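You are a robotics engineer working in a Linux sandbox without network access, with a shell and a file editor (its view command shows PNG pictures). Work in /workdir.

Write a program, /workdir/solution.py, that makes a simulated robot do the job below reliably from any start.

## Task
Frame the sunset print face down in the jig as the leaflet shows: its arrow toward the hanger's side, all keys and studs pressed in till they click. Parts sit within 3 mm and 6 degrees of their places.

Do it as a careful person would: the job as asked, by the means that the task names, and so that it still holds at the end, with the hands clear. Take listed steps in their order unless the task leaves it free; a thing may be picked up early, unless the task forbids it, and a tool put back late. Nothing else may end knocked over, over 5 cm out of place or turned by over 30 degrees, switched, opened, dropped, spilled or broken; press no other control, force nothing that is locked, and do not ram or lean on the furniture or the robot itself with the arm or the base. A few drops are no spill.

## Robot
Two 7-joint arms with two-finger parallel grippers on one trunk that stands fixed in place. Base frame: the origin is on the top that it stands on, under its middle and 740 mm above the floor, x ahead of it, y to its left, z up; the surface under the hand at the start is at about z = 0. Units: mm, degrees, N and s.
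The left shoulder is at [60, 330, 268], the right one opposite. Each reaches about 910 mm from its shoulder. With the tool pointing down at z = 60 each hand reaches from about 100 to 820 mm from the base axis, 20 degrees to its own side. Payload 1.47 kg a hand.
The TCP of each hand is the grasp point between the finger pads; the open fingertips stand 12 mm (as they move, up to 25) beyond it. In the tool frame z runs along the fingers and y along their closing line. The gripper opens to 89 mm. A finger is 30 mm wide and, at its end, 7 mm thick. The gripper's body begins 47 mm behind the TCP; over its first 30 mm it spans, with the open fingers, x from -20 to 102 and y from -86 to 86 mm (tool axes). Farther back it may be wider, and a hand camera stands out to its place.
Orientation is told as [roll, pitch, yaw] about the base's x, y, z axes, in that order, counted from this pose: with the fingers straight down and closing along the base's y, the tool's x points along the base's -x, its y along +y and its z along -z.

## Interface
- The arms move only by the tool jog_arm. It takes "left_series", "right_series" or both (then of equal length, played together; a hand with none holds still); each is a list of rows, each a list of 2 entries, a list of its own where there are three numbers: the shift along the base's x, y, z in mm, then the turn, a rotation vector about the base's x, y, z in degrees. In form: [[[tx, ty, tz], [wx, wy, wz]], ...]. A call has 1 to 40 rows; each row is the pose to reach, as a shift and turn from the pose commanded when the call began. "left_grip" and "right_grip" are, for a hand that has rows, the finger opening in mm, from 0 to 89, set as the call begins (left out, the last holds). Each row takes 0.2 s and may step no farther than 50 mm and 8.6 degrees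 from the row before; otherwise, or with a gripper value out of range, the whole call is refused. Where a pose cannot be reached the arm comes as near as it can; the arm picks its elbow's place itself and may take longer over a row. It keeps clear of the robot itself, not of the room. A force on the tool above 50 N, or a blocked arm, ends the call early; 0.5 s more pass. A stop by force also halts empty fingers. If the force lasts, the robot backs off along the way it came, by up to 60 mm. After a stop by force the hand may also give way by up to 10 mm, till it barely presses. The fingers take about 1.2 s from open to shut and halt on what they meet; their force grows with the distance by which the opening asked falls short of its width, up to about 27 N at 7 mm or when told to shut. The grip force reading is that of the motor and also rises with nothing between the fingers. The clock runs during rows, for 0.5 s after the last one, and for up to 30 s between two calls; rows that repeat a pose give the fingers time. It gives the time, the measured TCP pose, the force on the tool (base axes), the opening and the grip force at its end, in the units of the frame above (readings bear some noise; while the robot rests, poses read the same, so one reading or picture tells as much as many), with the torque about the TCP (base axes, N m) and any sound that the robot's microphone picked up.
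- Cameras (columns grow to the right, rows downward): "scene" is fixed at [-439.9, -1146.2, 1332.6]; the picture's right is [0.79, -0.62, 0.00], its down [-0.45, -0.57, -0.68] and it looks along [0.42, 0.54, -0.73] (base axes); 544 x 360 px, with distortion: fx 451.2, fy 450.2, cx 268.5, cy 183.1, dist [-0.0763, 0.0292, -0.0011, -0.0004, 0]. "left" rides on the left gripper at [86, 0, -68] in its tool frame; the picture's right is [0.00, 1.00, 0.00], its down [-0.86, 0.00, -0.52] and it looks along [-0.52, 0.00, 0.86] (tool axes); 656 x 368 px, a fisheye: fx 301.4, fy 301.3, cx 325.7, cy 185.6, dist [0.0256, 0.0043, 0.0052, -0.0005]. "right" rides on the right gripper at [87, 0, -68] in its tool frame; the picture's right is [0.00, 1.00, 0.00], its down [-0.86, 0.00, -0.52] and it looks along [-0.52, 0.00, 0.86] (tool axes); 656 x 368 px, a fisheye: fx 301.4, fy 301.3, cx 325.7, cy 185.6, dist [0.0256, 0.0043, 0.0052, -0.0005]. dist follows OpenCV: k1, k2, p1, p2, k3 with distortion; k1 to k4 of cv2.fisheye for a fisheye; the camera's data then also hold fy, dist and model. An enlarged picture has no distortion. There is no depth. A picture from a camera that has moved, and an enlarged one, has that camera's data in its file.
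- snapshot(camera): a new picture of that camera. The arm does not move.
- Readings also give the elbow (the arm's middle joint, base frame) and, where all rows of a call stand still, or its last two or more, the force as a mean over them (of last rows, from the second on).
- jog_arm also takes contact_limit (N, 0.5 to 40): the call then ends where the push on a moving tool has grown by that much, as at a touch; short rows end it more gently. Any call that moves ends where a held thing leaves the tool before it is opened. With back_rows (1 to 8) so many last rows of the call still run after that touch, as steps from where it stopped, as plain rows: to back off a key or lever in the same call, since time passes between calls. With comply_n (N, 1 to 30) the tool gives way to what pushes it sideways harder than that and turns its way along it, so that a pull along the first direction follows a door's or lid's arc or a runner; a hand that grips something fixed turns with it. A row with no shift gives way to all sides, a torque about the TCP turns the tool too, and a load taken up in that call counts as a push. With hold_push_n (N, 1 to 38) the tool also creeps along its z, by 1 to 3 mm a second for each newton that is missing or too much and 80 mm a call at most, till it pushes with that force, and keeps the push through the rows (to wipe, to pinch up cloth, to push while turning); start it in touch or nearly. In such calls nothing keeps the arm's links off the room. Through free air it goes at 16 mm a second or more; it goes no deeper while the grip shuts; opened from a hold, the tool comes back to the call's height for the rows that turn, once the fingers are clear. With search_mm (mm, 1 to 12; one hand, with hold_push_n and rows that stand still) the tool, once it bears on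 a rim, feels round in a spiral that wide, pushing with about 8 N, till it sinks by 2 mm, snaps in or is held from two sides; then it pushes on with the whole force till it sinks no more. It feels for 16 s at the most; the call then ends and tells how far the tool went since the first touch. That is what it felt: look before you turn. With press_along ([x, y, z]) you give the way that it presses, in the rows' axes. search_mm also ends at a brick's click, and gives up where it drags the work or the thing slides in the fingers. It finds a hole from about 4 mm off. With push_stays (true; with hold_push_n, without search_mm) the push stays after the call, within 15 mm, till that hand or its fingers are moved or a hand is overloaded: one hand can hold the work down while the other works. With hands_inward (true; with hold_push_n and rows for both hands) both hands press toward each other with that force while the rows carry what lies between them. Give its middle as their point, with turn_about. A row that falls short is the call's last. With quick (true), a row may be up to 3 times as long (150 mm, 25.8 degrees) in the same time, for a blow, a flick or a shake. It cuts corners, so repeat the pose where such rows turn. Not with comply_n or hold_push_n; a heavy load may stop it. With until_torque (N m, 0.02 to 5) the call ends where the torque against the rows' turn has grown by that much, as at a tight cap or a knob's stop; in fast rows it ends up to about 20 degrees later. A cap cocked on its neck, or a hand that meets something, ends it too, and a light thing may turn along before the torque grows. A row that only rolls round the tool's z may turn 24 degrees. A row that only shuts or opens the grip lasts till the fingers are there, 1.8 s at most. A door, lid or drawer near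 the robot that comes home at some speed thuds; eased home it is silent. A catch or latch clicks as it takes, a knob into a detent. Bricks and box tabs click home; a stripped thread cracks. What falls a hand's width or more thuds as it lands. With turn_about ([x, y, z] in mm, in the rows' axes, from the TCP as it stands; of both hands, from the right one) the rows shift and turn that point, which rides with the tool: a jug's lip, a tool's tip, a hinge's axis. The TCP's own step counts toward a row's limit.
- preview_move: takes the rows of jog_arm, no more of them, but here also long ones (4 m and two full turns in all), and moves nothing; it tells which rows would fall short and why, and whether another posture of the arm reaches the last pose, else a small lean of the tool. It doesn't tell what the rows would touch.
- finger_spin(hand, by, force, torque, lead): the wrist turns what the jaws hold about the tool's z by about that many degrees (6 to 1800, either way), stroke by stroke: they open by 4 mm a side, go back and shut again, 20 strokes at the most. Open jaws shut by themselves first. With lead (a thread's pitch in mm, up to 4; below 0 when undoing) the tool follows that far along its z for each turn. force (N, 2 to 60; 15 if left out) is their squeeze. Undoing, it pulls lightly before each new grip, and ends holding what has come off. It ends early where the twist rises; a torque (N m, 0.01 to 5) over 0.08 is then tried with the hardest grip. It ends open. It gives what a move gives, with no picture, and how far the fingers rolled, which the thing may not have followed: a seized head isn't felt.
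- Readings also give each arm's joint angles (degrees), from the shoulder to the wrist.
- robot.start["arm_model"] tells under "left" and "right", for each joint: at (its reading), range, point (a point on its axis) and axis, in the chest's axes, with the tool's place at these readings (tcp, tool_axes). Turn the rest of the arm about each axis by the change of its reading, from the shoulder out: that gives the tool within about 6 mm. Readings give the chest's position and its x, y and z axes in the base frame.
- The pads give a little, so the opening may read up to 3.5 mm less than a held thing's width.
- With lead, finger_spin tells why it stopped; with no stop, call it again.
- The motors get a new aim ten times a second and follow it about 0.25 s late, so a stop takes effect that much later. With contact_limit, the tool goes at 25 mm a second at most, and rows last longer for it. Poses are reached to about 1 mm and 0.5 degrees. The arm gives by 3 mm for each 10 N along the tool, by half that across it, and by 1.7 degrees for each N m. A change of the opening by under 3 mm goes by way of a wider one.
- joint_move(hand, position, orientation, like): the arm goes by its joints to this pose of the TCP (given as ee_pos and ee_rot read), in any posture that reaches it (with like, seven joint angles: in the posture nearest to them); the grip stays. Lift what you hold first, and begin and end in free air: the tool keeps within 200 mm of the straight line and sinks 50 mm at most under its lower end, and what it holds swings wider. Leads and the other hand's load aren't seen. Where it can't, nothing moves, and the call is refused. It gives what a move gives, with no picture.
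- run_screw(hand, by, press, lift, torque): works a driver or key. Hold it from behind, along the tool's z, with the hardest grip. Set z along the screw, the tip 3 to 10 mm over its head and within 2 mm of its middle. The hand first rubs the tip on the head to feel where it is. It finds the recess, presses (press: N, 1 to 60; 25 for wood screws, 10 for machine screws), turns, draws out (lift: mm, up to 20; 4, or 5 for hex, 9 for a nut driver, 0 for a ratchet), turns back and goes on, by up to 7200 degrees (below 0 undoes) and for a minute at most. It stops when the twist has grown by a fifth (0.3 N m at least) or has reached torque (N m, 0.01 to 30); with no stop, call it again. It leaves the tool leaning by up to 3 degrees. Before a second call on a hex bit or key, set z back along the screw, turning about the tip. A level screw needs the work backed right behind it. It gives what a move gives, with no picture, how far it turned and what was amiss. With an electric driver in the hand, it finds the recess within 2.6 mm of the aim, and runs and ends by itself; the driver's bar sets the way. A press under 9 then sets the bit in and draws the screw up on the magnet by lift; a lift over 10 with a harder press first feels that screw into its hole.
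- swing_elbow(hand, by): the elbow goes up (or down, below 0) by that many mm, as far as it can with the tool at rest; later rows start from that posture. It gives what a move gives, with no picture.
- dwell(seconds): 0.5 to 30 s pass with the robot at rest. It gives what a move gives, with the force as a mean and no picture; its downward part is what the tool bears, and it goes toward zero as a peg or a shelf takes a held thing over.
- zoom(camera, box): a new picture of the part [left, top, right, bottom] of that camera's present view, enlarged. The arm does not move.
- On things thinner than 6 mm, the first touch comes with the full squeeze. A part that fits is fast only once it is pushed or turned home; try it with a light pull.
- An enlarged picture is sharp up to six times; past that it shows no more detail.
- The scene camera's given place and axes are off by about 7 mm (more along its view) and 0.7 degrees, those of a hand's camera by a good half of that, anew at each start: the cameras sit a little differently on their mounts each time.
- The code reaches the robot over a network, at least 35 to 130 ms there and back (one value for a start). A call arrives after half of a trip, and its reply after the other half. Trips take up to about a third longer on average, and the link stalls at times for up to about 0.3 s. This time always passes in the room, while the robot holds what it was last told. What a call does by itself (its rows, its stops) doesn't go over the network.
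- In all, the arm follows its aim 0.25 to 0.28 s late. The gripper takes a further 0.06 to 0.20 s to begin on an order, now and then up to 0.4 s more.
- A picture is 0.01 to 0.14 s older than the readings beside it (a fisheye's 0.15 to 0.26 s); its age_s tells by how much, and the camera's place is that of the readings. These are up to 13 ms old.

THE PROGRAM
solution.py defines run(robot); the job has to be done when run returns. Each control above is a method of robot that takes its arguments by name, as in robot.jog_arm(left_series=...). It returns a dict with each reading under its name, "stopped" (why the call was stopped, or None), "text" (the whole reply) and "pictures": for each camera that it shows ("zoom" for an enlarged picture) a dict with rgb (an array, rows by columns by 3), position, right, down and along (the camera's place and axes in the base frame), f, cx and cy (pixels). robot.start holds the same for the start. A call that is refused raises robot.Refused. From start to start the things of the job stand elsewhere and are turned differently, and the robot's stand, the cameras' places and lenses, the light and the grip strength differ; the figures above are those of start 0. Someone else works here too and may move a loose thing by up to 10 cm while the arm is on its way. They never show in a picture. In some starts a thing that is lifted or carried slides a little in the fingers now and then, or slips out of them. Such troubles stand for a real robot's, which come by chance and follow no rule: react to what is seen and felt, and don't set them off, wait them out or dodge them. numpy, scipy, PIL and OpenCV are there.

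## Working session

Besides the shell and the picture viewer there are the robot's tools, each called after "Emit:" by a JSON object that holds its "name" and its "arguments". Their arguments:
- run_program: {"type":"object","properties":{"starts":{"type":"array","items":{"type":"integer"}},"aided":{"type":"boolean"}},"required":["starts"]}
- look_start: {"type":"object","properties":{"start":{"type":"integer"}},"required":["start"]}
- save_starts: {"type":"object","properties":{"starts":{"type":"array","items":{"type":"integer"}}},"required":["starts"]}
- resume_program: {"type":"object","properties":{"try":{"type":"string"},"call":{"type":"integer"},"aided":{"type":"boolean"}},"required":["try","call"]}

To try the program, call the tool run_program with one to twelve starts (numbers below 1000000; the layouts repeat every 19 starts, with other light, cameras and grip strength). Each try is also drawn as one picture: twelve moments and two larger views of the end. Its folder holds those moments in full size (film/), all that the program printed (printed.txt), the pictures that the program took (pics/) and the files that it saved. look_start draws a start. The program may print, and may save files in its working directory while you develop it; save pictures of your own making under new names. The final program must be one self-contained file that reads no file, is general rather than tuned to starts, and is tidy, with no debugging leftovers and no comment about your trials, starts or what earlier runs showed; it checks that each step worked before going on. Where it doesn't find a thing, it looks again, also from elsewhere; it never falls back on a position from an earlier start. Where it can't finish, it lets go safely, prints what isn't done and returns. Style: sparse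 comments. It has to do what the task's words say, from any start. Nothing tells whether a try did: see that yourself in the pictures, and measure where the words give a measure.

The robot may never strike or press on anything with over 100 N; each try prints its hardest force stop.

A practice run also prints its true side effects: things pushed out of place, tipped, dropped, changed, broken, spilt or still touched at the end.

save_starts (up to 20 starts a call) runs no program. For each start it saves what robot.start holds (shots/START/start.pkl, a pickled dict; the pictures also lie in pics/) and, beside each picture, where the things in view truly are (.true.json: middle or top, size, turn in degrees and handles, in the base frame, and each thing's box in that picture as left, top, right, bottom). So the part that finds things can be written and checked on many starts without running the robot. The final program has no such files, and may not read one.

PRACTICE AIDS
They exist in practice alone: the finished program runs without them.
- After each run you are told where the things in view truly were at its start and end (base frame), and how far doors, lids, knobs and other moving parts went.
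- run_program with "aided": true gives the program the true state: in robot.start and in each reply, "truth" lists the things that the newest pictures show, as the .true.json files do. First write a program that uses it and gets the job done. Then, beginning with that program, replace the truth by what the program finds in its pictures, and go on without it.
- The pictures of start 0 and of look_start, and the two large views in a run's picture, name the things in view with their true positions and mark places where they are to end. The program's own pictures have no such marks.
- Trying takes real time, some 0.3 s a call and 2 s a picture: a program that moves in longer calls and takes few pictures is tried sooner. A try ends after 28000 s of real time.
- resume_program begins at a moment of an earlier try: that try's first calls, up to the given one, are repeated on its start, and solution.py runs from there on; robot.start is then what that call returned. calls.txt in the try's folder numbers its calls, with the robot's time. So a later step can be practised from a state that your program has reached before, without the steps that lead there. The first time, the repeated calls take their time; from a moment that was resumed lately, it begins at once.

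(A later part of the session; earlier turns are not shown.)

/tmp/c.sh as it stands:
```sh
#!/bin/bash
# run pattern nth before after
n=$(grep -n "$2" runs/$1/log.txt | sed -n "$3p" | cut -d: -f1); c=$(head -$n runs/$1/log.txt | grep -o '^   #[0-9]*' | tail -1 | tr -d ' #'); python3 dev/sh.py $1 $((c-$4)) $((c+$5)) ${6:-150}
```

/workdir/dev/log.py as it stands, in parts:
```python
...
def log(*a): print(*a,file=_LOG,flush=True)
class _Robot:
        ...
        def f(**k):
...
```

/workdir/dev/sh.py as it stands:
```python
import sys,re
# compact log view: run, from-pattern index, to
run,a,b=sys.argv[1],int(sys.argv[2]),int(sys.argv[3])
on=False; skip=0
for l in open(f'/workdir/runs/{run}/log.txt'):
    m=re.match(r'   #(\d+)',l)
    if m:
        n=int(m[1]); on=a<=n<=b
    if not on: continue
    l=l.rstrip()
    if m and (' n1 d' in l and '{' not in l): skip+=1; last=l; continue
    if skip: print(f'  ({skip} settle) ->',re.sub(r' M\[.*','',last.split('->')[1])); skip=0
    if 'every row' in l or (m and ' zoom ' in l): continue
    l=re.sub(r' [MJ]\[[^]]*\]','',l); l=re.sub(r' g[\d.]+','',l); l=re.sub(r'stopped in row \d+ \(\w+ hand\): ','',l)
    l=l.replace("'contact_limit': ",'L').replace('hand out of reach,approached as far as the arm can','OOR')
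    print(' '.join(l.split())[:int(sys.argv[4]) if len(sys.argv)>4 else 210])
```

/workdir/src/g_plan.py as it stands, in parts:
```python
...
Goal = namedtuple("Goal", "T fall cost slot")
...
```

Emit:
{"name": "run_program", "arguments": {"starts": [145,146,147,148,149,150,151,152]}}

```text
start 145: the program ran to its end; ended at 1861 s after 886 calls; force stops 0; side effects: none; picture: runs/020_start145/film.png
truly, at the start (base frame, mm): framing jig middle [412.0, 15.0, 19.0], turned -90.0 degrees; long mitred rail middle [195.0, 84.0, 18.0], turned 166.0 degrees; short mitred rail middle [409.0, -184.0, 18.0], turned 51.0 degrees; long mitred rail middle [179.0, -302.0, 18.0], turned 106.0 degrees; short mitred rail middle [529.0, -255.0, 17.0], turned -144.0 degrees; narrow pane middle [303.0, 265.0, 18.0], turned -90.0 degrees; window mount middle [479.0, 265.0, 18.0], turned -90.0 degrees; sunset print middle [215.0, 265.0, 19.0], turned -90.0 degrees; frame backing middle [391.0, 265.0, 20.0], turned -90.0 degrees; butterfly key middle [118.0, 8.0, 7.0], turned -180.0 degrees; butterfly key middle [472.0, -334.0, 16.0], turned 105.0 degrees; butterfly key middle [278.0, -43.0, 16.0], turned 173.0 degrees; butterfly key middle [118.0, -163.0, 7.0], turned -16.0 degrees; press stud middle [392.0, -373.0, 10.0], turned 72.0 degrees; press stud middle [349.0, -371.0, 10.0], turned 166.0 degrees; press stud middle [291.0, -329.0, 19.0], turned 2.0 degrees
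truly, at the end (base frame, mm): framing jig middle [412.0, 16.0, 19.0], turned -90.0 degrees; long mitred rail middle [372.0, 16.0, 30.0], turned -90.0 degrees; short mitred rail middle [412.0, -74.0, 30.0], turned 0.0 degrees; long mitred rail middle [452.0, 16.0, 30.0], turned 90.0 degrees; short mitred rail middle [412.0, 105.0, 30.0], turned -180.0 degrees; narrow pane middle [412.0, 15.0, 27.0], turned -90.0 degrees; window mount middle [413.0, 15.0, 30.0], turned -90.0 degrees; sunset print middle [374.0, -147.0, 11.0], turned 176.0 degrees; frame backing middle [391.0, 265.0, 20.0], turned -90.0 degrees; butterfly key middle [373.0, -73.0, 35.0], turned 90.0 degrees; butterfly key middle [451.0, 105.0, 35.0], turned 90.0 degrees; butterfly key middle [373.0, 105.0, 35.0], turned -179.0 degrees; butterfly key middle [451.0, -73.0, 35.0], turned 180.0 degrees; press stud middle [392.0, -373.0, 10.0], turned 72.0 degrees; press stud middle [349.0, -371.0, 10.0], turned 166.0 degrees; press stud middle [291.0, -329.0, 19.0], turned 2.0 degrees
Looking again: a part was let go for practice.
Looking again: the long rail is not seated.
Looking again: a part was let go for practice.
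Looking again: a part was let go for practice.
Looking again: the fingers did not close on the print.
Looking again: the print is not where it was.
Looking again: the fingers did not close on the print.
Looking again: the fingers did not close on the print.
Looking again: the fingers did not close on the print.
Looking again: the fingers did not close on the print.
Looking again: the print is not where it was.
Looking again: the fingers did not close on the print.
Looking again: the fingers did not close on the print.
Looking again: the fingers did not close on the print.
Looking again: the fingers did not close on the print.
Looking again: the fingers did not get down to the print.
Looking again: the fingers did not get down to the print.
Not done: print, backing, stud, stud, stud, stud. Stopped at the first of these, as it would not go into its place.

start 146: the program ran to its end; ended at 1401 s after 609 calls; force stops 0; side effects: none; picture: runs/020_start146/film.png
truly, at the start (base frame, mm): framing jig middle [412.0, 65.0, 19.0], turned -90.0 degrees; long mitred rail middle [115.0, 162.0, 9.0], turned -98.0 degrees; short mitred rail middle [442.0, -124.0, 18.0], turned 0.0 degrees; long mitred rail middle [207.0, 65.0, 18.0], turned -90.0 degrees; short mitred rail middle [477.0, -218.0, 18.0], turned -97.0 degrees; narrow pane middle [303.0, 315.0, 18.0], turned -90.0 degrees; window mount middle [479.0, 315.0, 18.0], turned -90.0 degrees; sunset print middle [215.0, 315.0, 19.0], turned -90.0 degrees; frame backing middle [391.0, 315.0, 20.0], turned -90.0 degrees; butterfly key middle [173.0, -299.0, 7.0], turned -148.0 degrees; butterfly key middle [266.0, -145.0, 16.0], turned 163.0 degrees; butterfly key middle [66.0, -90.0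, 7.0], turned 116.0 degrees; butterfly key middle [191.0, -82.0, 16.0], turned -36.0 degrees; press stud middle [175.0, -237.0, 19.0], turned -158.0 degrees; press stud middle [418.0, -298.0, 10.0], turned 5.0 degrees; press stud middle [338.0, -320.0, 10.0], turned -91.0 degrees
truly, at the end (base frame, mm): framing jig middle [412.0, 65.0, 19.0], turned -90.0 degrees; long mitred rail middle [452.0, 65.0, 30.0], turned 90.0 degrees; short mitred rail middle [412.0, -24.0, 30.0], turned 0.0 degrees; long mitred rail middle [372.0, 65.0, 30.0], turned -90.0 degrees; short mitred rail middle [412.0, 155.0, 30.0], turned -180.0 degrees; narrow pane middle [307.0, -43.0, 10.0], turned 90.0 degrees; window mount middle [479.0, 315.0, 18.0], turned -90.0 degrees; sunset print middle [215.0, 315.0, 19.0], turned -90.0 degrees; frame backing middle [391.0, 315.0, 20.0], turned -90.0 degrees; butterfly key middle [451.0, 154.0, 35.0], turned -90.0 degrees; butterfly key middle [373.0, 155.0, 35.0], turned -179.0 degrees; butterfly key middle [451.0, -24.0, 35.0], turned 0.0 degrees; butterfly key middle [373.0, -24.0, 35.0], turned -89.0 degrees; press stud middle [175.0, -237.0, 19.0], turned -158.0 degrees; press stud middle [418.0, -298.0, 10.0], turned 5.0 degrees; press stud middle [338.0, -320.0, 10.0], turned -91.0 degrees
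Looking again: a part was let go for practice.
Looking again: the pane is not where it was.
Looking again: the pane is not where it was.
Looking again: the pane is not where it was.
Looking again: the fingers did not close on the pane.
Looking again: the fingers did not close on the pane.
Looking again: the fingers did not close on the pane.
Looking again: the pane is not as it was.
Looking again: the pane is not as it was.
Not done: pane, mount, print, backing, stud, stud, stud, stud. Stopped at the first of these, as no way was found to take the pane.

start 147: the program ran to its end; ended at 2568 s after 684 calls; force stops 0; side effects: none; picture: runs/020_start147/film.png
truly, at the start (base frame, mm): framing jig middle [412.0, 115.0, 19.0], turned -90.0 degrees; long mitred rail middle [272.0, 115.0, 18.0], turned -90.0 degrees; short mitred rail middle [365.0, -49.0, 18.0], turned -7.0 degrees; long mitred rail middle [185.0, -2.0, 18.0], turned 92.0 degrees; short mitred rail middle [382.0, -336.0, 9.0], turned 79.0 degrees; narrow pane middle [303.0, 365.0, 18.0], turned -90.0 degrees; window mount middle [479.0, 365.0, 18.0], turned -90.0 degrees; sunset print middle [215.0, 365.0, 19.0], turned -90.0 degrees; frame backing middle [391.0, 365.0, 20.0], turned -90.0 degrees; butterfly key middle [287.0, -271.0, 7.0], turned -19.0 degrees; butterfly key middle [301.0, -132.0, 16.0], turned -118.0 degrees; butterfly key middle [98.0, -36.0, 7.0], turned -90.0 degrees; butterfly key middle [216.0, -298.0, 7.0], turned 6.0 degrees; press stud middle [410.0, -240.0, 10.0], turned -136.0 degrees; press stud middle [107.0, 179.0, 10.0], turned 164.0 degrees; press stud middle [179.0, 134.0, 19.0], turned 38.0 degrees
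truly, at the end (base frame, mm): framing jig middle [412.0, 115.0, 19.0], turned -90.0 degrees; long mitred rail middle [278.0, 103.0, 18.0], turned -89.0 degrees; short mitred rail middle [365.0, -49.0, 18.0], turned -7.0 degrees; long mitred rail middle [452.0, 116.0, 30.0], turned 90.0 degrees; short mitred rail middle [382.0, -336.0, 9.0], turned 79.0 degrees; narrow pane middle [303.0, 365.0, 18.0], turned -90.0 degrees; window mount middle [479.0, 365.0, 18.0], turned -90.0 degrees; sunset print middle [215.0, 365.0, 19.0], turned -90.0 degrees; frame backing middle [391.0, 365.0, 20.0], turned -90.0 degrees; butterfly key middle [287.0, -271.0, 7.0], turned -19.0 degrees; butterfly key middle [301.0, -132.0, 16.0], turned -118.0 degrees; butterfly key middle [98.0, -36.0, 7.0], turned -90.0 degrees; butterfly key middle [216.0, -298.0, 7.0], turned 6.0 degrees; press stud middle [410.0, -240.0, 10.0], turned -136.0 degrees; press stud middle [107.0, 179.0, 10.0], turned 164.0 degrees; press stud middle [179.0, 134.0, 19.0], turned 38.0 degrees
Looking again: a part was let go for practice.
Looking again: the long rail is not where it was.
Looking again: the long rail is not where it was.
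Looking again: the long rail is not where it was.
Looking again: the long rail is not where it was.
Looking again: the long rail is not where it was.
Looking again: the long rail is not where it was.
Looking again: the fingers did not close on the long rail.
Looking again: the long rail is not where it was.
Looking again: the fingers did not close on the long rail.
Looking again: the long rail is not where it was.
Looking again: the fingers did not close on the long rail.
Looking again: the fingers did not close on the long rail.
Looking again: the long rail is not where it was.
Looking again: the long rail is not where it was.
Looking again: the fingers did not close on the long rail.
Looking again: the long rail is not where it was.
Looking again: the long rail is not where it was.
Looking again: the long rail is not where it was.
Looking again: the fingers did not close on the long rail.
Looking again: the fingers did not close on the long rail.
Looking again: the fingers did not close on the long rail.
Looking again: the long rail is not where it was.
Looking again: the long rail is not where it was.
Looking again: the long rail is not where it was.
Looking again: the fingers did not close on the long rail.
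Looking again: the long rail is not where it was.
Looking again: the fingers did not close on the long rail.
Looking again: the long rail is not where it was.
Looking again: the fingers did not close on the long rail.
Looking again: the long rail is not where it was.
Looking again: the fingers did not close on the long rail.
Looking again: the long rail is not where it was.
Not done: long rail, short rail, short rail, key, key, key, key, pane, mount, print, backing, stud, stud, stud, stud. Stopped at the first of these, as it would not go into its place.

start 148: the program ran to its end; ended at 1968 s after 997 calls; force stops 0; side effects: none; picture: runs/020_start148/film.png
truly, at the start (base frame, mm): framing jig middle [412.0, 115.0, 19.0], turned -90.0 degrees; long mitred rail middle [70.0, -156.0, 9.0], turned 38.0 degrees; short mitred rail middle [492.0, -194.0, 18.0], turned 3.0 degrees; long mitred rail middle [207.0, 115.0, 18.0], turned -90.0 degrees; short mitred rail middle [405.0, -87.0, 18.0], turned -127.0 degrees; narrow pane middle [303.0, 365.0, 18.0], turned -90.0 degrees; window mount middle [479.0, 365.0, 18.0], turned -90.0 degrees; sunset print middle [215.0, 365.0, 19.0], turned -90.0 degrees; frame backing middle [391.0, 365.0, 20.0], turned -90.0 degrees; butterfly key middle [309.0, -147.0, 16.0], turned -53.0 degrees; butterfly key middle [128.0, 68.0, 7.0], turned 161.0 degrees; butterfly key middle [417.0, -318.0, 7.0], turned 138.0 degrees; butterfly key middle [325.0, -87.0, 16.0], turned -10.0 degrees; press stud middle [230.0, -234.0, 19.0], turned 128.0 degrees; press stud middle [406.0, -227.0, 19.0], turned 98.0 degrees; press stud middle [282.0, 60.0, 19.0], turned 172.0 degrees
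truly, at the end (base frame, mm): framing jig middle [413.0, 115.0, 19.0], turned -90.0 degrees; long mitred rail middle [453.0, 115.0, 30.0], turned 90.0 degrees; short mitred rail middle [414.0, 205.0, 30.0], turned 180.0 degrees; long mitred rail middle [374.0, 115.0, 30.0], turned -90.0 degrees; short mitred rail middle [413.0, 26.0, 30.0], turned 0.0 degrees; narrow pane middle [413.0, 116.0, 27.0], turned 89.0 degrees; window mount middle [414.0, 115.0, 30.0], turned 90.0 degrees; sunset print middle [413.0, 115.0, 33.0], turned -90.0 degrees; frame backing middle [414.0, 116.0, 37.0], turned -90.0 degrees; butterfly key middle [374.0, 26.0, 35.0], turned -90.0 degrees; butterfly key middle [452.0, 26.0, 35.0], turned 179.0 degrees; butterfly key middle [453.0, 204.0, 35.0], turned -91.0 degrees; butterfly key middle [375.0, 205.0, 35.0], turned 0.0 degrees; press stud middle [449.0, 160.0, 39.0], turned -150.0 degrees; press stud middle [448.0, 70.0, 39.0], turned 96.0 degrees; press stud middle [379.0, 160.0, 39.0], turned 166.0 degrees
Looking again: a part was let go for practice.
Looking again: a part was let go for practice.
Looking again: the left hand was held up on its way.
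Looking again: a part slipped out of the fingers.
Looking again: a part was let go for practice.
Looking again: the backing is not where it was.
Looking again: the fingers did not close on the backing.
The print is framed.

start 149: the program ran to its end; ended at 1672 s after 738 calls; force stops 0; side effects: none; picture: runs/020_start149/film.png
truly, at the start (base frame, mm): framing jig middle [412.0, 115.0, 19.0], turned -90.0 degrees; long mitred rail middle [272.0, 115.0, 18.0], turned -90.0 degrees; short mitred rail middle [442.0, -74.0, 18.0], turned 0.0 degrees; long mitred rail middle [207.0, 115.0, 18.0], turned -90.0 degrees; short mitred rail middle [361.0, -202.0, 18.0], turned 56.0 degrees; narrow pane middle [303.0, 365.0, 18.0], turned -90.0 degrees; window mount middle [479.0, 365.0, 18.0], turned -90.0 degrees; sunset print middle [215.0, 365.0, 19.0], turned -90.0 degrees; frame backing middle [391.0, 365.0, 20.0], turned -90.0 degrees; butterfly key middle [178.0, -44.0, 16.0], turned -118.0 degrees; butterfly key middle [277.0, -141.0, 16.0], turned -81.0 degrees; butterfly key middle [159.0, 19.0, 7.0], turned -72.0 degrees; butterfly key middle [278.0, -63.0, 16.0], turned 108.0 degrees; press stud middle [277.0, -23.0, 19.0], turned 5.0 degrees; press stud middle [504.0, -210.0, 19.0], turned -75.0 degrees; press stud middle [228.0, -291.0, 10.0], turned 113.0 degrees
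truly, at the end (base frame, mm): framing jig middle [413.0, 119.0, 19.0], turned -90.0 degrees; long mitred rail middle [373.0, 118.0, 30.0], turned -90.0 degrees; short mitred rail middle [412.0, 29.0, 30.0], turned 0.0 degrees; long mitred rail middle [452.0, 119.0, 30.0], turned 90.0 degrees; short mitred rail middle [413.0, 209.0, 30.0], turned -180.0 degrees; narrow pane middle [413.0, 118.0, 27.0], turned 90.0 degrees; window mount middle [413.0, 118.0, 30.0], turned 90.0 degrees; sunset print middle [345.0, -28.0, 17.0], turned 180.0 degrees; frame backing middle [391.0, 365.0, 20.0], turned -90.0 degrees; butterfly key middle [452.0, 208.0, 35.0], turned -90.0 degrees; butterfly key middle [451.0, 30.0, 35.0], turned 0.0 degrees; butterfly key middle [373.0, 29.0, 35.0], turned -90.0 degrees; butterfly key middle [374.0, 208.0, 35.0], turned 180.0 degrees; press stud middle [258.0, -21.0, 21.0], turned 133.0 degrees; press stud middle [504.0, -209.0, 19.0], turned -75.0 degrees; press stud middle [228.0, -291.0, 10.0], turned 113.0 degrees
Looking again: a part was let go for practice.
Looking again: a part was let go for practice.
Looking again: the print is not where it was.
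Looking again: the fingers did not close on the print.
Looking again: the fingers did not close on the print.
Looking again: the print is not where it was.
Looking again: the print is not where it was.
Looking again: the fingers did not close on the print.
Looking again: the fingers did not close on the print.
Looking again: the fingers did not close on the print.
Looking again: the print is not where it was.
Not done: print, backing, stud, stud, stud, stud. Stopped at the first of these, as it would not go into its place.

start 150: the program ran to its end; ended at 1968 s after 577 calls; force stops 0; side effects: none; picture: runs/020_start150/film.png
truly, at the start (base frame, mm): framing jig middle [427.0, 227.0, 19.0], turned 85.0 degrees; long mitred rail middle [272.0, 215.0, 18.0], turned -90.0 degrees; short mitred rail middle [442.0, 25.0, 18.0], turned 0.0 degrees; long mitred rail middle [207.0, 215.0, 18.0], turned -90.0 degrees; short mitred rail middle [446.0, -86.0, 18.0], turned -144.0 degrees; narrow pane middle [303.0, 465.0, 18.0], turned -90.0 degrees; window mount middle [479.0, 465.0, 18.0], turned -90.0 degrees; sunset print middle [215.0, 465.0, 19.0], turned -90.0 degrees; frame backing middle [391.0, 465.0, 20.0], turned -90.0 degrees; butterfly key middle [152.0, -184.0, 7.0], turned -67.0 degrees; butterfly key middle [511.0, -188.0, 7.0], turned -167.0 degrees; butterfly key middle [304.0, -177.0, 7.0], turned 164.0 degrees; butterfly key middle [277.0, -58.0, 16.0], turned -55.0 degrees; press stud middle [288.0, 12.0, 19.0], turned 60.0 degrees; press stud middle [155.0, 170.0, 10.0], turned -171.0 degrees; press stud middle [143.0, 29.0, 10.0], turned -46.0 degrees
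truly, at the end (base frame, mm): framing jig middle [427.0, 227.0, 19.0], turned 85.0 degrees; long mitred rail middle [333.0, -78.0, 18.0], turned -54.0 degrees; short mitred rail middle [442.0, 25.0, 18.0], turned 0.0 degrees; long mitred rail middle [387.0, 230.0, 30.0], turned -95.0 degrees; short mitred rail middle [446.0, -86.0, 18.0], turned -144.0 degrees; narrow pane middle [303.0, 465.0, 18.0], turned -90.0 degrees; window mount middle [479.0, 465.0, 18.0], turned -90.0 degrees; sunset print middle [215.0, 465.0, 19.0], turned -90.0 degrees; frame backing middle [391.0, 465.0, 20.0], turned -90.0 degrees; butterfly key middle [152.0, -184.0, 7.0], turned -67.0 degrees; butterfly key middle [511.0, -188.0, 7.0], turned -167.0 degrees; butterfly key middle [304.0, -177.0, 7.0], turned 164.0 degrees; butterfly key middle [277.0, -58.0, 16.0], turned -55.0 degrees; press stud middle [279.0, 26.0, 17.0], turned -7.0 degrees; press stud middle [155.0, 170.0, 10.0], turned -171.0 degrees; press stud middle [143.0, 29.0, 10.0], turned -46.0 degrees
Looking again: a part was let go for practice.
Looking again: the long rail is not where it was.
Looking again: the fingers did not close on the long rail.
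Looking again: the fingers did not close on the long rail.
Looking again: the fingers did not close on the long rail.
Looking again: the fingers did not close on the long rail.
Looking again: the long rail is not where it was.
Looking again: the fingers did not close on the long rail.
Looking again: the fingers did not close on the long rail.
Looking again: the fingers did not close on the long rail.
Looking again: the fingers did not close on the long rail.
Looking again: the long rail is not where it was.
Looking again: the fingers did not close on the long rail.
Looking again: the fingers did not close on the long rail.
Looking again: the fingers did not close on the long rail.
Looking again: the fingers did not close on the long rail.
Looking again: the fingers did not close on the long rail.
Looking again: the fingers did not close on the long rail.
Looking again: the fingers did not close on the long rail.
Not done: long rail, short rail, short rail, key, key, key, key, pane, mount, print, backing, stud, stud, stud, stud. Stopped at the first of these, as it would not go into its place.

start 151: the program ran to its end; ended at 1121 s after 416 calls; force stops 0; side effects: none; picture: runs/020_start151/film.png
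truly, at the start (base frame, mm): framing jig middle [412.0, 65.0, 19.0], turned -90.0 degrees; long mitred rail middle [177.0, 21.0, 18.0], turned -180.0 degrees; short mitred rail middle [442.0, -124.0, 18.0], turned 0.0 degrees; long mitred rail middle [115.0, -141.0, 14.0], turned 140.0 degrees; short mitred rail middle [442.0, -194.0, 18.0], turned 0.0 degrees; narrow pane middle [303.0, 315.0, 18.0], turned -90.0 degrees; window mount middle [479.0, 315.0, 18.0], turned -90.0 degrees; sunset print middle [215.0, 315.0, 19.0], turned -90.0 degrees; frame backing middle [391.0, 315.0, 20.0], turned -90.0 degrees; butterfly key middle [487.0, -336.0, 7.0], turned -54.0 degrees; butterfly key middle [272.0, -196.0, 16.0], turned -17.0 degrees; butterfly key middle [240.0, -329.0, 7.0], turned -168.0 degrees; butterfly key middle [154.0, -256.0, 7.0], turned 65.0 degrees; press stud middle [420.0, -240.0, 19.0], turned -20.0 degrees; press stud middle [526.0, -240.0, 10.0], turned 142.0 degrees; press stud middle [294.0, -312.0, 10.0], turned 141.0 degrees
truly, at the end (base frame, mm): framing jig middle [412.0, 65.0, 19.0], turned -90.0 degrees; long mitred rail middle [372.0, 65.0, 30.0], turned -90.0 degrees; short mitred rail middle [505.0, 111.0, 25.0], turned 91.0 degrees; long mitred rail middle [452.0, 66.0, 30.0], turned 90.0 degrees; short mitred rail middle [411.0, -24.0, 30.0], turned 0.0 degrees; narrow pane middle [303.0, 315.0, 18.0], turned -90.0 degrees; window mount middle [479.0, 315.0, 18.0], turned -90.0 degrees; sunset print middle [215.0, 315.0, 19.0], turned -90.0 degrees; frame backing middle [391.0, 315.0, 20.0], turned -90.0 degrees; butterfly key middle [487.0, -336.0, 7.0], turned -54.0 degrees; butterfly key middle [272.0, -196.0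, 16.0], turned -17.0 degrees; butterfly key middle [240.0, -329.0, 7.0], turned -168.0 degrees; butterfly key middle [154.0, -256.0, 7.0], turned 65.0 degrees; press stud middle [420.0, -240.0, 19.0], turned -20.0 degrees; press stud middle [526.0, -240.0, 10.0], turned 142.0 degrees; press stud middle [294.0, -312.0, 10.0], turned 141.0 degrees
Looking again: a part was let go for practice.
Looking again: a part slipped out of the fingers.
Looking again: a part slipped out of the fingers.
Looking again: the short rail is not as it was.
Looking again: the short rail is not where it was.
Not done: short rail, key, key, key, key, pane, mount, print, backing, stud, stud, stud, stud. Stopped at the first of these, as no way was found to take the short rail.

start 152: the program ran to its end; ended at 2381 s after 1149 calls; force stops 0; side effects: none; picture: runs/020_start152/film.png
truly, at the start (base frame, mm): framing jig middle [412.0, -85.0, 19.0], turned -90.0 degrees; long mitred rail middle [273.0, -85.0, 18.0], turned -90.0 degrees; short mitred rail middle [528.0, -437.0, 16.0], turned -160.0 degrees; long mitred rail middle [208.0, -85.0, 18.0], turned -90.0 degrees; short mitred rail middle [442.0, -344.0, 18.0], turned 0.0 degrees; narrow pane middle [303.0, 165.0, 18.0], turned -90.0 degrees; window mount middle [479.0, 165.0, 18.0], turned -90.0 degrees; sunset print middle [215.0, 165.0, 19.0], turned -90.0 degrees; frame backing middle [391.0, 165.0, 20.0], turned -90.0 degrees; butterfly key middle [191.0, -424.0, 16.0], turned 68.0 degrees; butterfly key middle [179.0, -299.0, 16.0], turned -170.0 degrees; butterfly key middle [386.0, -296.0, 16.0], turned -55.0 degrees; press stud middle [140.0, -420.0, 10.0], turned 144.0 degrees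; press stud middle [357.0, -357.0, 19.0], turned 102.0 degrees; press stud middle [191.0, -256.0, 19.0], turned -6.0 degrees; press stud middle [115.0, -179.0, 10.0], turned -136.0 degrees
truly, at the end (base frame, mm): framing jig middle [412.0, -84.0, 19.0], turned -90.0 degrees; long mitred rail middle [451.0, -84.0, 30.0], turned 90.0 degrees; short mitred rail middle [412.0, -173.0, 30.0], turned 0.0 degrees; long mitred rail middle [372.0, -84.0, 30.0], turned -90.0 degrees; short mitred rail middle [412.0, 6.0, 30.0], turned -180.0 degrees; narrow pane middle [412.0, -84.0, 27.0], turned 90.0 degrees; window mount middle [412.0, -84.0, 30.0], turned -91.0 degrees; sunset print middle [498.0, -72.0, 21.0], turned -93.0 degrees; frame backing middle [391.0, 165.0, 20.0], turned -90.0 degrees; butterfly key middle [451.0, -173.0, 35.0], turned -1.0 degrees; butterfly key middle [373.0, 5.0, 35.0], turned -180.0 degrees; butterfly key middle [373.0, -173.0, 35.0], turned 90.0 degrees; butterfly key middle [451.0, 5.0, 35.0], turned -90.0 degrees; press stud middle [140.0, -420.0, 10.0], turned 144.0 degrees; press stud middle [357.0, -357.0, 19.0], turned 102.0 degrees; press stud middle [191.0, -256.0, 19.0], turned -6.0 degrees
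Looking again: a part was let go for practice.
Looking again: the long rail does not go in.
Looking again: the long rail does not go in.
Looking again: the long rail does not go in.
Looking again: the long rail does not go in.
Looking again: the long rail does not go in.
Looking again: the long rail does not go in.
Looking again: the long rail does not go in.
Looking again: the long rail does not go in.
Looking again: the long rail does not go in.
Looking again: the long rail does not go in.
Looking again: the long rail does not go in.
Looking again: the long rail does not go in.
Looking again: the long rail does not go in.
Looking again: the long rail does not go in.
Looking again: the long rail is not where it was.
Looking again: a part was let go for practice.
Looking again: a part slipped out of the fingers.
Looking again: a part slipped out of the fingers.
Looking again: a part was let go for practice.
Looking again: a part was let go for practice.
Looking again: a part was let go for practice.
Not done: print, backing, stud, stud, stud, stud. Stopped at the first of these, as no way was found to take the print.
```

```bash
cd /workdir; grep -H DROP runs/020*/log.txt | cut -c6-; for k in 1 2 3; do /tmp/c.sh 020_start145 "did not close" $k 9 0 170 | tail -9; echo; done; /tmp/c.sh 020_start146 "did not close" 1 9 0 170 | tail -9
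```

```text
020_start145/log.txt:DROP long rail roll [260. 111.  60. -27.  -0.  35.]
020_start145/log.txt:DROP mount flat [ 260.  111.   20. -110.    0.    0.]
020_start145/log.txt:DROP print edge [ 435. -124.   52.  176.   -0.   -0.]
020_start146/log.txt:DROP pane edge [319.  55.  49.  91.  -0.   0.]
020_start147/log.txt:DROP long rail edge [330. 102.  57. -89.   0.   0.]
020_start148/log.txt:DROP long rail roll [271. 203.  61.  -4.   0.  35.]
020_start148/log.txt:DROP short rail roll [271. 203.  60. -49.   0.  35.]
020_start148/log.txt:DROP pane edge [ 400.  256.   49. -175.   -0.    0.]
020_start148/log.txt:DROP backing edge [329. 154.  51.  92.   0.   0.]
020_start149/log.txt:DROP short rail roll [262.  65.  60.  -4.   0.  35.]
020_start149/log.txt:DROP print edge [ 440.  -26.   53. -176.    0.    0.]
020_start150/log.txt:DROP long rail roll [359. -64.  60. -49.   0. -35.]
020_start151/log.txt:DROP short rail edge [491.  46.  59.  95.   0.   0.]
020_start152/log.txt:DROP long rail roll [274.  25.  65. -14.   0. -35.]
020_start152/log.txt:DROP short rail roll [ 259. -125.   60. -149.    0.   35.]
020_start152/log.txt:DROP pane flat [ 259. -125.   23.  144.    0.    0.]
020_start152/log.txt:DROP mount flat [ 259. -125.   19. -131.    0.    0.]
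020_start152/log.txt:DROP print edge [495. -70.  52. -95.  -0.  -0.]
=recheck <print [ 434.1 -126.8 23.1 176.6 -0.8 -19.3] s1 f1> [v75] -> [0.93 [ 433.71 -126.3 23.09 176.59 -0.83 -19.34]]
#527 t981 r n3 d[ -0.4 0.5 -25. ] -> [471.6,-142.8,62.0] [19.8,0.6,-3.3] F[-1.3,0.0,0.7] o61.1
#528 t983 r n7 d[ 0.4 6.6 -18.9] {L4} -> [473.1,-134.7,42.2] [19.8,0.5,-3.3] F[0.2,0.1,0.2] o61.1
  (3 settle) ->  [473.6,-135.5,41.4] [19.1,0.7,-3.4] F[-0.4,-0.3,-0.1]
#532 t987 r n1 d[0. 0. 0.] {'right_grip': 0.0} -> [474.5,-135.1,45.1] [19.5,0.7,-3.5] F[-0.1,-1.6,7.0] o0.0
#533 t988 r n2 d[0. 0. 0.] -> [474.5,-135.1,45.1] [19.5,0.7,-3.5] F[0.5,-1.5,6.9] o0.0
#534 t990 r n1 d[0. 0. 0.] {'right_grip': 61.4} -> [474.2,-134.9,44.6] [19.2,0.8,-3.5] F[0.0,0.3,1.0] o61.8
!! pick Trouble the fingers did not close on the print
RECOVER

=recheck <print [ 406.6 -130.3 19.1 -179.9 -0.1 -14.1] s1 f1> [v88] -> [0.87 [ 406.63 -130.36 19.09 -179.92 -0.1 -14.06]]
#595 t1188 r n3 d[ 0. -0.1 -25. ] -> [406.9,-140.8,58.3] [-14.3,-0.3,-179.8] F[-0.8,-0.2,-1.0] o61.4
#596 t1190 r n7 d[ -0. 4.9 -19.4] {L4} -> [406.2,-135.5,40.3] [-14.4,-0.3,-179.8] F[0.0,-0.4,1.0] o61.4 touch
  (4 settle) ->  [406.5,-135.8,39.6] [-14.7,-0.3,-179.6] F[-3.0,-1.4,5.4]
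#601 t1195 r n1 d[0. 0. 0.] {'right_grip': 0.0} -> [409.7,-137.4,41.9] [-14.0,-0.2,179.8] F[-0.2,-6.4,10.0] o0.1
#602 t1196 r n2 d[0. 0. 0.] -> [409.7,-137.4,41.9] [-14.1,-0.2,179.8] F[0.0,-7.2,10.4] o0.1
#603 t1198 r n1 d[0. 0. 0.] {'right_grip': 61.4} -> [409.5,-137.3,42.6] [-14.1,-0.1,179.6] F[-0.1,-0.2,0.0] o61.1
!! pick Trouble the fingers did not close on the print
RECOVER

=recheck <print [ 406.6 -130.3 19.3 -179.9 0.1 -14. ] s1 f1> [v93] -> [0.84 [ 406.32 -130.21 19.24 -179.96 0.07 -14.05]]
#623 t1246 r n3 d[ -0.3 0.1 -25. ] -> [406.1,-139.5,57.4] [13.8,-0.4,0.0] F[-0.8,0.6,-0.1] o60.7
#624 t1248 r n7 d[ -0. 4.9 -19.4] {L4} -> [406.8,-134.9,41.1] [13.9,-0.5,0.0] F[-0.8,-0.8,0.4] o61.0 touch
  (4 settle) ->  [407.3,-134.8,40.0] [14.5,0.2,0.2] F[-1.5,-2.6,8.1]
#629 t1253 r n1 d[0. 0. 0.] {'right_grip': 0.0} -> [409.4,-133.0,42.9] [14.0,-0.1,0.1] F[0.4,3.0,11.8] o0.1
#630 t1254 r n2 d[0. 0. 0.] -> [409.3,-133.3,42.8] [14.0,-0.1,0.1] F[1.2,1.6,12.2] o0.1
#631 t1256 r n1 d[0. 0. 0.] {'right_grip': 61.4} -> [409.4,-133.8,42.9] [14.0,-0.1,0.1] F[0.5,0.7,0.2] o61.6
!! pick Trouble the fingers did not close on the print
RECOVER

=recheck <pane [315.7 -41.7 17.1 90. 1. -15.5] s1 f1> [v72] -> [0.69 [315.22 -41.24 17.11 89.86 1. -15.46]]
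#453 t977 l n3 d[ -0.5 0.5 -25. ] -> [311.9,-96.2,53.8] [-6.4,1.1,89.9] F[1.1,-0.5,-0.5] o61.7
#454 t979 l n7 d[ 2.3 -0. -19.9] {L4} -> [314.2,-96.2,34.7] [-6.4,1.1,89.9] F[-0.3,0.0,-0.1] o61.7
  (2 settle) ->  [314.3,-96.2,34.8] [-6.4,1.1,89.9] F[-0.3,0.3,0.6]
#457 t983 l n1 d[0. 0. 0.] {'left_grip': 0.0} -> [319.5,-97.6,44.1] [-6.5,1.3,90.1] F[4.8,4.3,16.6] o33.2
#458 t984 l n2 d[0. 0. 0.] -> [319.2,-98.5,44.8] [-6.2,1.2,90.0] F[4.5,3.1,16.7] o30.8
#459 t986 l n1 d[0. 0. 0.] {'left_grip': 61.4} -> [319.9,-99.2,47.9] [-5.7,1.1,90.0] F[-0.5,0.2,1.3] o61.7
!! pick Trouble the fingers did not close on the pane
RECOVER
```

```bash
cd /workdir && cat > /tmp/g.sh <<'E'
#!/bin/bash
# run, nth DROP
n=$(grep -n DROP runs/$1/log.txt | sed -n "$2p" | cut -d: -f1)
tail -n +$n runs/$1/log.txt | grep '^DROP\|^PICK\|^=choose\|^=best_push\|^!!\|^INSERT\|^PUT' | sed 's/Goal.*//; s/Trouble the//; s/ s1 f[0-9]>//; s/=choose_plan -> //; s/fingers did not//' | cut -c1-75 | head -${3:-40} | awk '/^PICK|^DROP/{printf "\n"}{printf "%s | ", $0}'; echo
E
chmod +x /tmp/g.sh; /tmp/g.sh 020_start145 3 50; /tmp/g.sh 020_start146 1 50;  /tmp/g.sh 020_start148 3 22; /tmp/g.sh 020_start149 2 50; /tmp/g.sh 020_start152 5 24
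```

```text
DROP print edge [ 435. -124.   52.  176.   -0.   -0.] | !! step Slip a part was let go for practice | 
PICK <print [ 434.1 -126.8 23.1 176.6 -0.8 -19.3] | Plan(c19.8 right w56.4 m2.5 tip[-40. 0. -1.]  | !! pick   close on the print | 
PICK <print [ 435.2 -121.5 23.5 178.8 -0.7 -22.2] | =choose_plan -> | =best_push -> [ 506.13 -164.5 9.42 58.78 0. 0. ] | 
PICK <print [ 427.5 -116.2 24.8 -179.9 -0. -26.4] | =choose_plan -> | =best_push -> [516.66 -92.21 28.17 105.07 0. 0. ] | !! inspect  print is not where it was | 
PICK <print [ 406.6 -130.3 19.1 -179.9 -0.1 -14.1] | Plan(c11.2 right w56.4 m2.5 tip[ 0. 0. -1.]  | !! pick   close on the print | 
PICK <print [ 406.6 -130.3 19.3 -179.9 0.1 -14. ] | Plan(c14.0 right w56.4 m2.5 tip[ 0. 0. -1.2]  | !! pick   close on the print | 
PICK <print [ 406.8 -131.1 18.9 -179.9 -0.3 -13.6] | Plan(c14.9 left w56.4 m2.5 tip[ 0. 0. -1.2]  | !! pick   close on the print | 
PICK <print [ 406.4 -132.8 18.9 -179.9 -0.1 -14. ] | Plan(c14.2 left w56.4 m2.5 tip[ 0. 0. -1.]  | !! pick   close on the print | 
PICK <print [ 406.7 -132. 19.4 -179.9 -0.4 -14.7] | =best_push -> [ 494.85 -131.84 9.41 90.12 0. 0. ] | !! inspect  print is not where it was | 
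PICK <print [ 374.9 -130.4 18.7 -179.8 -0.4 -13.8] | Plan(c14.6 right w56.4 m2.5 tip[55. 0. -1.2]  | !! pick   close on the print | 
PICK <print [ 375.3 -130.8 19.3 178.8 -0. -14. ] | Plan(c13.4 right w56.4 m2.5 tip[-40. 0. -1.2]  | !! pick   close on the print | 
PICK <print [ 375.2 -130.2 19. -180. -0.3 -13.8] | Plan(c16.9 right w56.4 m2.5 tip[55. -0. -1.5]  | !! pick   close on the print | 
PICK <print [ 375.2 -130.2 19.5 179.4 0. -14.1] | Plan(c16.3 right w56.4 m2.5 tip[-40. 0. -1.5]  | !! pick   close on the print | 
PICK <print [ 375.2 -129.7 19.2 -179.9 -0. -14. ] | =best_push -> [ 300.1 -86.57 21.29 -119.88 0. 0. ] | 
PICK <print [ 374. -146.9 12. 175.9 0. -0. ] | Plan(c9.5 right w56.4 m2.5 tip[-55. 0. -3.2]  | !! pick   get down to the print | 
PICK <print [ 374. -147.1 12. 175.9 0. -0. ] | Plan(c13.1 right w56.4 m2.5 tip[-55. 0. -3.2]  | !! pick   get down to the print | 

DROP pane edge [319.  55.  49.  91.  -0.   0.] | !! step Slip a part was let go for practice | 
PICK <pane [314.8 55.9 16. 89.6 -0.1 -13.9] | =choose_plan -> | =best_push -> [315.47 144.08 9.29 179.58 0. 0. ] | 
PICK <pane [315.2 55.7 15.7 89.5 -0.1 -15. ] | =choose_plan -> | =best_push -> [315.88 143.85 9.29 179.54 0. 0. ] | !! inspect  pane is not where it was | 
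PICK <pane [315.3 29.4 15.8 90.1 0. -15.4] | =choose_plan -> | =best_push -> [ 315.17 117.55 9.29 -179.93 0. 0. ] | !! inspect  pane is not where it was | 
PICK <pane [314.8 -2.4 15.8 90. 0.2 -14.1] | =choose_plan -> | =best_push -> [ 314.79 85.72 9.3 -179.97 0. 0. ] | 
PICK <pane [315.1 -8.4 15.8 90.1 0. -14.5] | =choose_plan -> | =best_push -> [ 314.97 79.75 9.3 -179.92 0. 0. ] | !! inspect  pane is not where it was | 
PICK <pane [315.7 -41.7 17.1 90. 1. -15.5] | Plan(c21.1 left w56.4 m2.5 tip[-55. 0.1 -4.9]  | !! pick   close on the pane | 
PICK <pane [306.8 -43.5 11. 89.3 0. -0. ] | Plan(c7.0 left w56.4 m8.0 tip[-40. 0. -2.2]  | !! pick   close on the pane | 
PICK <pane [306.6 -44.6 11. 89.7 -0. 0. ] | Plan(c8.1 left w56.4 m8.0 tip[-55. 0. -2.2]  | !! pick   close on the pane | 
PICK <pane [309.3 -45. 11. 90.7 0. -0. ] | Plan(c8.5 right w56.4 m8.0 tip[-40. 0. -2.2]  | !! pick  pane is not as it was | 
PICK <pane [309.1 -45.6 10.3 91.1 -0.4 -3.9] | =best_push -> [ 353.96 -119.75 9.33 31.13 0. 0. ] | 
PICK <pane [307.9 -44.8 10.7 90.5 -0.8 -3.6] | =choose_plan -> | =best_push -> [ 351.86 -119.5 9.33 30.51 0. 0. ] | 
PICK <pane [307.5 -43.6 10.7 90.4 -0.7 -3.3] | =choose_plan -> | =best_push -> [ 351.34 -118.37 9.33 30.38 0. 0. ] | 
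PICK <pane [307.3 -43.6 11. 90.3 0. 0. ] | Plan(c7.0 right w56.4 m8.0 tip[-40. 0. -2.2]  | !! pick  pane is not as it was | 
PICK <pane [307.2 -43.3 10.4 90.3 -0.4 -3. ] | =choose_plan -> | =best_push -> [ 331.63 -132.83 9.33 15.29 0. 0. ] | 
PICK <pane [307.2 -43.6 10.6 90.3 -0.3 -2.9] | =choose_plan -> | !! loosen Lost no way was found to take the pane | 

DROP pane edge [ 400.  256.   49. -175.   -0.    0.] | !! step Slip a part slipped out of the fingers | 
PICK <pane [347.1 314.9 21.4 49.5 -3.5 -3.8] | Plan(c1.9 left w56.4 m8.0 tip[20. -0. -4.7]  | INSERT  | 
PICK <mount [478.9 365.1 20.1 -90.1 0. 0. ] | Plan(c0.9 left w56.4 m8.0 tip[ 0. 0. -5.7]  | INSERT  | 
PICK <print [214.6 365.4 19.9 -90. 0. 0. ] | Plan(c6.2 left w56.4 m8.0 tip[ 0. 0. -4.9]  | INSERT  | 
PICK <backing [391.1 364.9 21. -90. 0. 0. ] | Plan(c2.5 left w56.4 m8.0 tip[ 0. 0. -6.4]  | 
DROP backing edge [329. 154.  51.  92.   0.   0.] | !! step Slip a part was let go for practice | 
PICK <backing [325.5 154.5 23.9 91.8 0.1 -22.8] | =choose_plan -> | =best_push -> [328.23 66.4 21.38 1.79 0. 0. ] | 
PICK <backing [325.4 154.4 23.8 91.8 0.2 -22.7] | =choose_plan -> | =best_push -> [328.18 66.3 21.38 1.79 0. 0. ] | !! inspect  backing is not where it was | 

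DROP print edge [ 440.  -26.   53. -176.    0.    0.] | !! step Slip a part was let go for practice | 
PICK <print [ 440.5 -28.3 22.4 -175.8 0.1 -21.3] | =choose_plan -> | =best_push -> [485. -66.74 9.48 49.17 0. 0. ] | 
PICK <print [ 440.7 -28.3 22.7 -175.9 0.2 -21.5] | =choose_plan -> | =best_push -> [485.15 -66.75 9.48 49.13 0. 0. ] | 
PICK <print [ 431.3 -15.9 28.2 -170.4 0.2 -35.5] | =choose_plan -> | =best_push -> [434.9 22.74 41.18 174.65 0. 0. ] | 
PICK <print [ 435. -24.5 22.5 -178.4 -0.1 -22.1] | =choose_plan -> | =best_push -> [508.1 -64.01 9.72 61.62 0. 0. ] | 
PICK <print [ 427.7 -16.2 24.9 -179.7 0.1 -26.7] | =choose_plan -> | =best_push -> [516.82 8.16 29.14 105.27 0. 0. ] | 
PICK <print [ 408.6 -30.4 19. -179.9 0.2 -14.2] | =choose_plan -> | =best_push -> [496.75 -30.29 9.47 90.06 0. 0. ] | !! inspect  print is not where it was | 
PICK <print [ 376.1 -30.9 18.8 -179.9 0. -13.7] | Plan(c14.4 right w56.4 m2.5 tip[-40. 0. -1.]  | !! pick   close on the print | 
PICK <print [ 377.7 -28.3 19.4 -179.9 -0. -14. ] | Plan(c14.6 right w56.4 m2.5 tip[55. 0. -1.2]  | !! pick   close on the print | 
PICK <print [377.7 -29. 18.4 178.8 -0.1 -13.6] | =choose_plan -> | =best_push -> [287.84 -51.09 9.38 -76.17 0. 0. ] | !! inspect  print is not where it was | 
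PICK <print [ 410. -27.8 19.2 -179.9 0.1 -14.4] | =choose_plan -> | =best_push -> [498.18 -27.64 9.47 90.11 0. 0. ] | !! inspect  print is not where it was | 
PICK <print [ 377.6 -28.2 19.1 -179.8 0.2 -13.8] | Plan(c13.8 right w56.4 m2.5 tip[-40. 0. -1.2]  | !! pick   close on the print | 
PICK <print [ 377.8 -28.8 18.6 -179.9 -0. -13.5] | Plan(c15.4 right w56.4 m2.5 tip[55. 0. -1.]  | !! pick   close on the print | 
PICK <print [377.7 -29.7 18.9 176.4 -0. -13.8] | Plan(c16.3 left w56.4 m2.5 tip[-40. 0. -1.]  | !! pick   close on the print | 
PICK <print [377.8 -28. 19.1 178.1 -0. -14.4] | =choose_plan -> | =best_push -> [465.94 -30.9 9.46 88.09 0. 0. ] | !! inspect  print is not where it was | 

DROP print edge [495. -70.  52. -95.  -0.  -0.] | !! step Slip a part was let go for practice | 
PICK <print [498.4 -72.2 22.4 -93.2 0.1 -22.2] | =choose_plan -> | =best_push -> [ 517.23 -162.46 15.97 11.81 0. 0. ] | 
PICK <print [498.2 -72.8 22.5 -93.3 0.8 -22. ] | =choose_plan -> | =best_push -> [ 516.91 -162.97 15.97 11.72 0. 0. ] | 
PICK <print [498.3 -71.9 22.7 -93.1 0.1 -22. ] | =choose_plan -> | =best_push -> [ 517.36 -162.18 15.97 11.93 0. 0. ] | 
PICK <print [498.4 -72.1 22.8 -93.1 0.1 -22.4] | =choose_plan -> | =best_push -> [ 517.35 -162.29 15.97 11.87 0. 0. ] | 
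PICK <print [498.2 -72.1 22.8 -93.1 -0.1 -21.8] | =choose_plan -> | =best_push -> [ 517.21 -162.43 15.97 11.91 0. 0. ] | 
PICK <print [498.2 -72.2 22.4 -93.1 -0.2 -21.8] | =choose_plan -> | =best_push -> [ 517.26 -162.53 15.97 11.91 0. 0. ] | 
PICK <print [498.3 -71.9 22.5 -93.1 -0.3 -21.7] | =choose_plan -> | =best_push -> [ 517.34 -162.23 15.97 11.92 0. 0. ] | 
PICK <print [498.2 -72. 22.6 -93.1 -0.1 -21.9] | 
```

```bash
cd /workdir && for k in 2 3; do /tmp/c.sh 020_start146 "did not close" $k 9 0 170 | tail -9|head -7; echo; done;  /tmp/c.sh 020_start145 "did not get down" 1 4 0 170 | tail -5; /tmp/c.sh 020_start152 "PICK <pane" 2 0 26 170 | grep -A8 "recheck" | head -9;  /tmp/c.sh 020_start152 "PICK <mount" 2 0 26 170 | grep -A8 "recheck" | head -8; /tmp/c.sh 020_start152 "best_push" 1 0 16 170 | grep -A8 best_push
```

```text
  (7 settle) ->  [305.6,-82.8,30.4] [0.1,0.1,89.7] F[-0.2,-0.1,0.0]
#483 t1038 l n1 d[0. 0. 0.] {'left_grip': 0.0} -> [305.3,-85.7,35.5] [-0.1,0.2,89.8] F[-1.5,-0.4,7.9] o0.0
#484 t1039 l n2 d[0. 0. 0.] -> [305.4,-85.8,35.5] [-0.1,0.0,89.8] F[-1.4,1.2,8.9] o0.0
#485 t1041 l n1 d[0. 0. 0.] {'left_grip': 72.4} -> [305.2,-85.8,35.5] [-0.2,0.0,89.8] F[-0.4,-0.6,0.4] o71.8
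!! pick Trouble the fingers did not close on the pane
RECOVER

=recheck <pane [306.6 -44.6 11. 89.7 -0. 0. ] s1 f1> [v80] -> [0.79 [306.61 -43.52 11.02 89.78 -0.05 -0. ]]
#504 t1081 l n3 d[ 0. 1.1 -25. ] -> [307.5,-99.4,50.3] [-0.1,-0.1,89.9] F[-0.5,0.7,-0.4] o72.1
#505 t1083 l n7 d[ 0. -0. -20.] {L4} -> [306.3,-99.0,30.2] [-0.1,-0.1,89.9] F[-0.1,0.4,-0.2] o72.1
  (1 settle) ->  [306.3,-99.0,30.1] [-0.1,-0.1,89.9] F[0.5,1.4,-0.2]
#507 t1086 l n1 d[0. 0. 0.] {'left_grip': 0.0} -> [307.6,-100.9,35.5] [0.0,0.0,90.0] F[-0.7,-0.9,7.9] o0.0
#508 t1088 l n2 d[0. 0. 0.] -> [307.6,-100.9,35.5] [0.0,0.0,90.0] F[0.1,0.2,7.8] o0.0
#509 t1090 l n1 d[0. 0. 0.] {'left_grip': 72.4} -> [307.8,-100.8,35.1] [0.1,0.0,90.0] F[0.1,0.1,-0.7] o72.7

=recheck <print [ 374. -146.9 12. 175.9 0. -0. ] s1 f1> [v136] -> [0.92 [ 373.93 -147.18 12.04 175.97 0.03 -0. ]]
#849 t1770 r n3 d[ -0. -0.3 -25. ] -> [428.9,-149.8,49.8] [0.1,-0.1,175.7] F[0.2,0.1,-0.2] o60.9
#850 t1772 r n7 d[ 0. 0. -20.] {L4} -> [428.4,-149.7,33.9] [0.0,0.0,175.7] F[0.4,0.0,0.3] o60.9 touch
!! pick Trouble the fingers did not get down to the print
RECOVER
=recheck <stud [ 114.6 -179.5 14. 3.4 -0. -0. ] s1 f0> [v150] -> [0.80 [ 114.87 -178.97 14.01 3.4 -0. -0. ]]
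=review [v150 v151] -> [<pane [ 259. -124.8 15.3 143.4 3.2 -1.3] s0 f0>]
PICK <pane [ 259. -124.8 15.3 143.4 3.2 -1.3] s1 f0>
#888 t1672 l n1 d[0. 0. 0.] {'left_grip': 72.4} -> [259.9,-127.3,166.5] [0.1,-0.1,58.1] F[0.0,0.4,-0.8] o71.8
=choose_plan -> Plan(c1.4 left w56.4 m8.0 tip[ 0. 0. -3.] Goal([412.3 -84. 48.8 89.9 8. 0. ] slot) put[412. -81. 67. 90. 8. 0.])
#891 t1677 l n20 d[ -0.2 3.1 -87.6] -> [260.3,-124.8,78.5] [-1.3,3.2,142.7] F[0.6,-1.1,0.3] o71.8
=recheck <pane [ 259. -124.8 15.3 143.4 3.2 -1.3] s1 f1> [v152] -> [0.82 [ 258.59 -124.85 15.23 143.33 3.26 -1.33]]
#893 t1678 l n3 d[ -0.5 -0. -25. ] -> [259.5,-124.9,53.6] [-1.4,3.2,142.7] F[-1.1,0.4,0.7] o71.8
#894 t1680 l n7 d[ 0.3 0.4 -20. ] {L4} -> [259.9,-124.7,33.4] [-1.4,3.2,142.7] F[0.8,-0.2,0.4] o71.8
=recheck <backing [391. 165. 21.1 -90. -0. 0. ] s1 f0> [v157] -> [0.81 [389.99 163.29 21.08 -89.95 -0.04 0.03]]
=recheck <stud [ 190.3 -255.7 23. 6.3 -0. -0. ] s1 f0> [v158] -> [0.76 [ 190.6 -256.03 23. 6.27 -0. 0. ]]
=recheck <stud [ 114.6 -179.5 14. 3.4 -0. -0. ] s1 f0> [v158 v157] -> [0.76 [ 114.8 -178.97 14.01 3.4 -0. 0. ]]
=review [v157 v158] -> [<mount [ 258.5 -125.5 11.9 49.4 -0. -0. ] s1 f0>]
PICK <mount [ 258.5 -125.5 11.9 49.4 -0. -0. ] s1 f0>
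#953 t1778 l n1 d[0. 0. 0.] {'left_grip': 72.4} -> [281.4,-130.9,216.6] [0.2,-0.1,168.4] F[0.0,-0.7,-1.1] o72.0
=choose_plan -> Plan(c3.7 left w56.4 m8.0 tip[ 0. 0. -3.2] Goal([412.3 -83.8 49.8 89.9 8. 0. ] slot) put[412. -81. 68. 90. 8. 0.])
#956 t1783 l n24 d[ -23.8 3.8 -142. ] -> [258.7,-125.3,76.3] [0.2,0.0,49.3] F[-0.2,0.4,-1.0] o72.0
=best_push -> [ 517.23 -162.46 15.97 11.81 0. 0. ]
INSPECT <print [498.4 -72.2 22.4 -93.2 0.1 -22.2] s0 f1>
#1023 t1926 l n21 d[ 114.6 -410.9 -202.8] -> [453.3,-79.6,163.4] [0.3,17.9,-167.5] F[0.2,0.5,0.1] o88.8
#1026 t1929 l n12 d[46.2 10.2 6.4] -> [501.5,-70.8,172.6] [0.3,0.1,-167.6] F[0.8,-0.2,-0.9] o88.8
=review [v168 v169] -> [<print [498.2 -72.8 22.5 -93.3 0.8 -22. ] s0 f0>]
PICK <print [498.2 -72.8 22.5 -93.3 0.8 -22. ] s1 f0>
=choose_plan ->
LOOSEN <print [498.2 -72.8 22.5 -93.3 0.8 -22. ] s1 f1>
#1028 t1954 l n14 d[-161.1 400.6 196.4] -> [338.2,329.1,370.7] [0.5,-0.1,179.9] F[0.6,0.5,-0.9] o88.8
--
=best_push -> [ 516.91 -162.97 15.97 11.72 0. 0. ]
#1030 t1958 l n11 d[-109.9 249.4 -90. ] -> [228.9,577.0,282.8] [-0.1,-0.2,-149.8] F[0.2,0.6,-0.2] o88.8
#1031 t1964 r n24 d[ 286.9 417. -223.8] {'right_grip': 0.0} -> [516.7,-162.2,54.7] [0.1,0.7,-168.3] F[-2.5,0.2,3.7] o0.0
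  (3 settle) ->  [517.3,-163.1,54.5] [-0.1,-0.4,-168.3] F[-1.9,0.2,1.0]
#1035 t1968 r n11 d[ 0. 0. -16.] {L2} -> [517.0,-162.8,53.0] [-0.3,-0.1,-168.3] F[-0.9,-0.6,0.1] o0.0 touch
#1036 t1972 r n18 d[-7.1 34.3 0. ] {L6} -> [510.6,-128.1,51.9] [-0.1,-0.8,-168.3] F[-0.3,0.8,0.0] o0.0
#1037 t1974 r n6 d[ 0. 0. 30.] -> [510.7,-128.7,81.2] [-0.2,-0.8,-168.3] F[0.9,-1.0,0.1] o0.0
```

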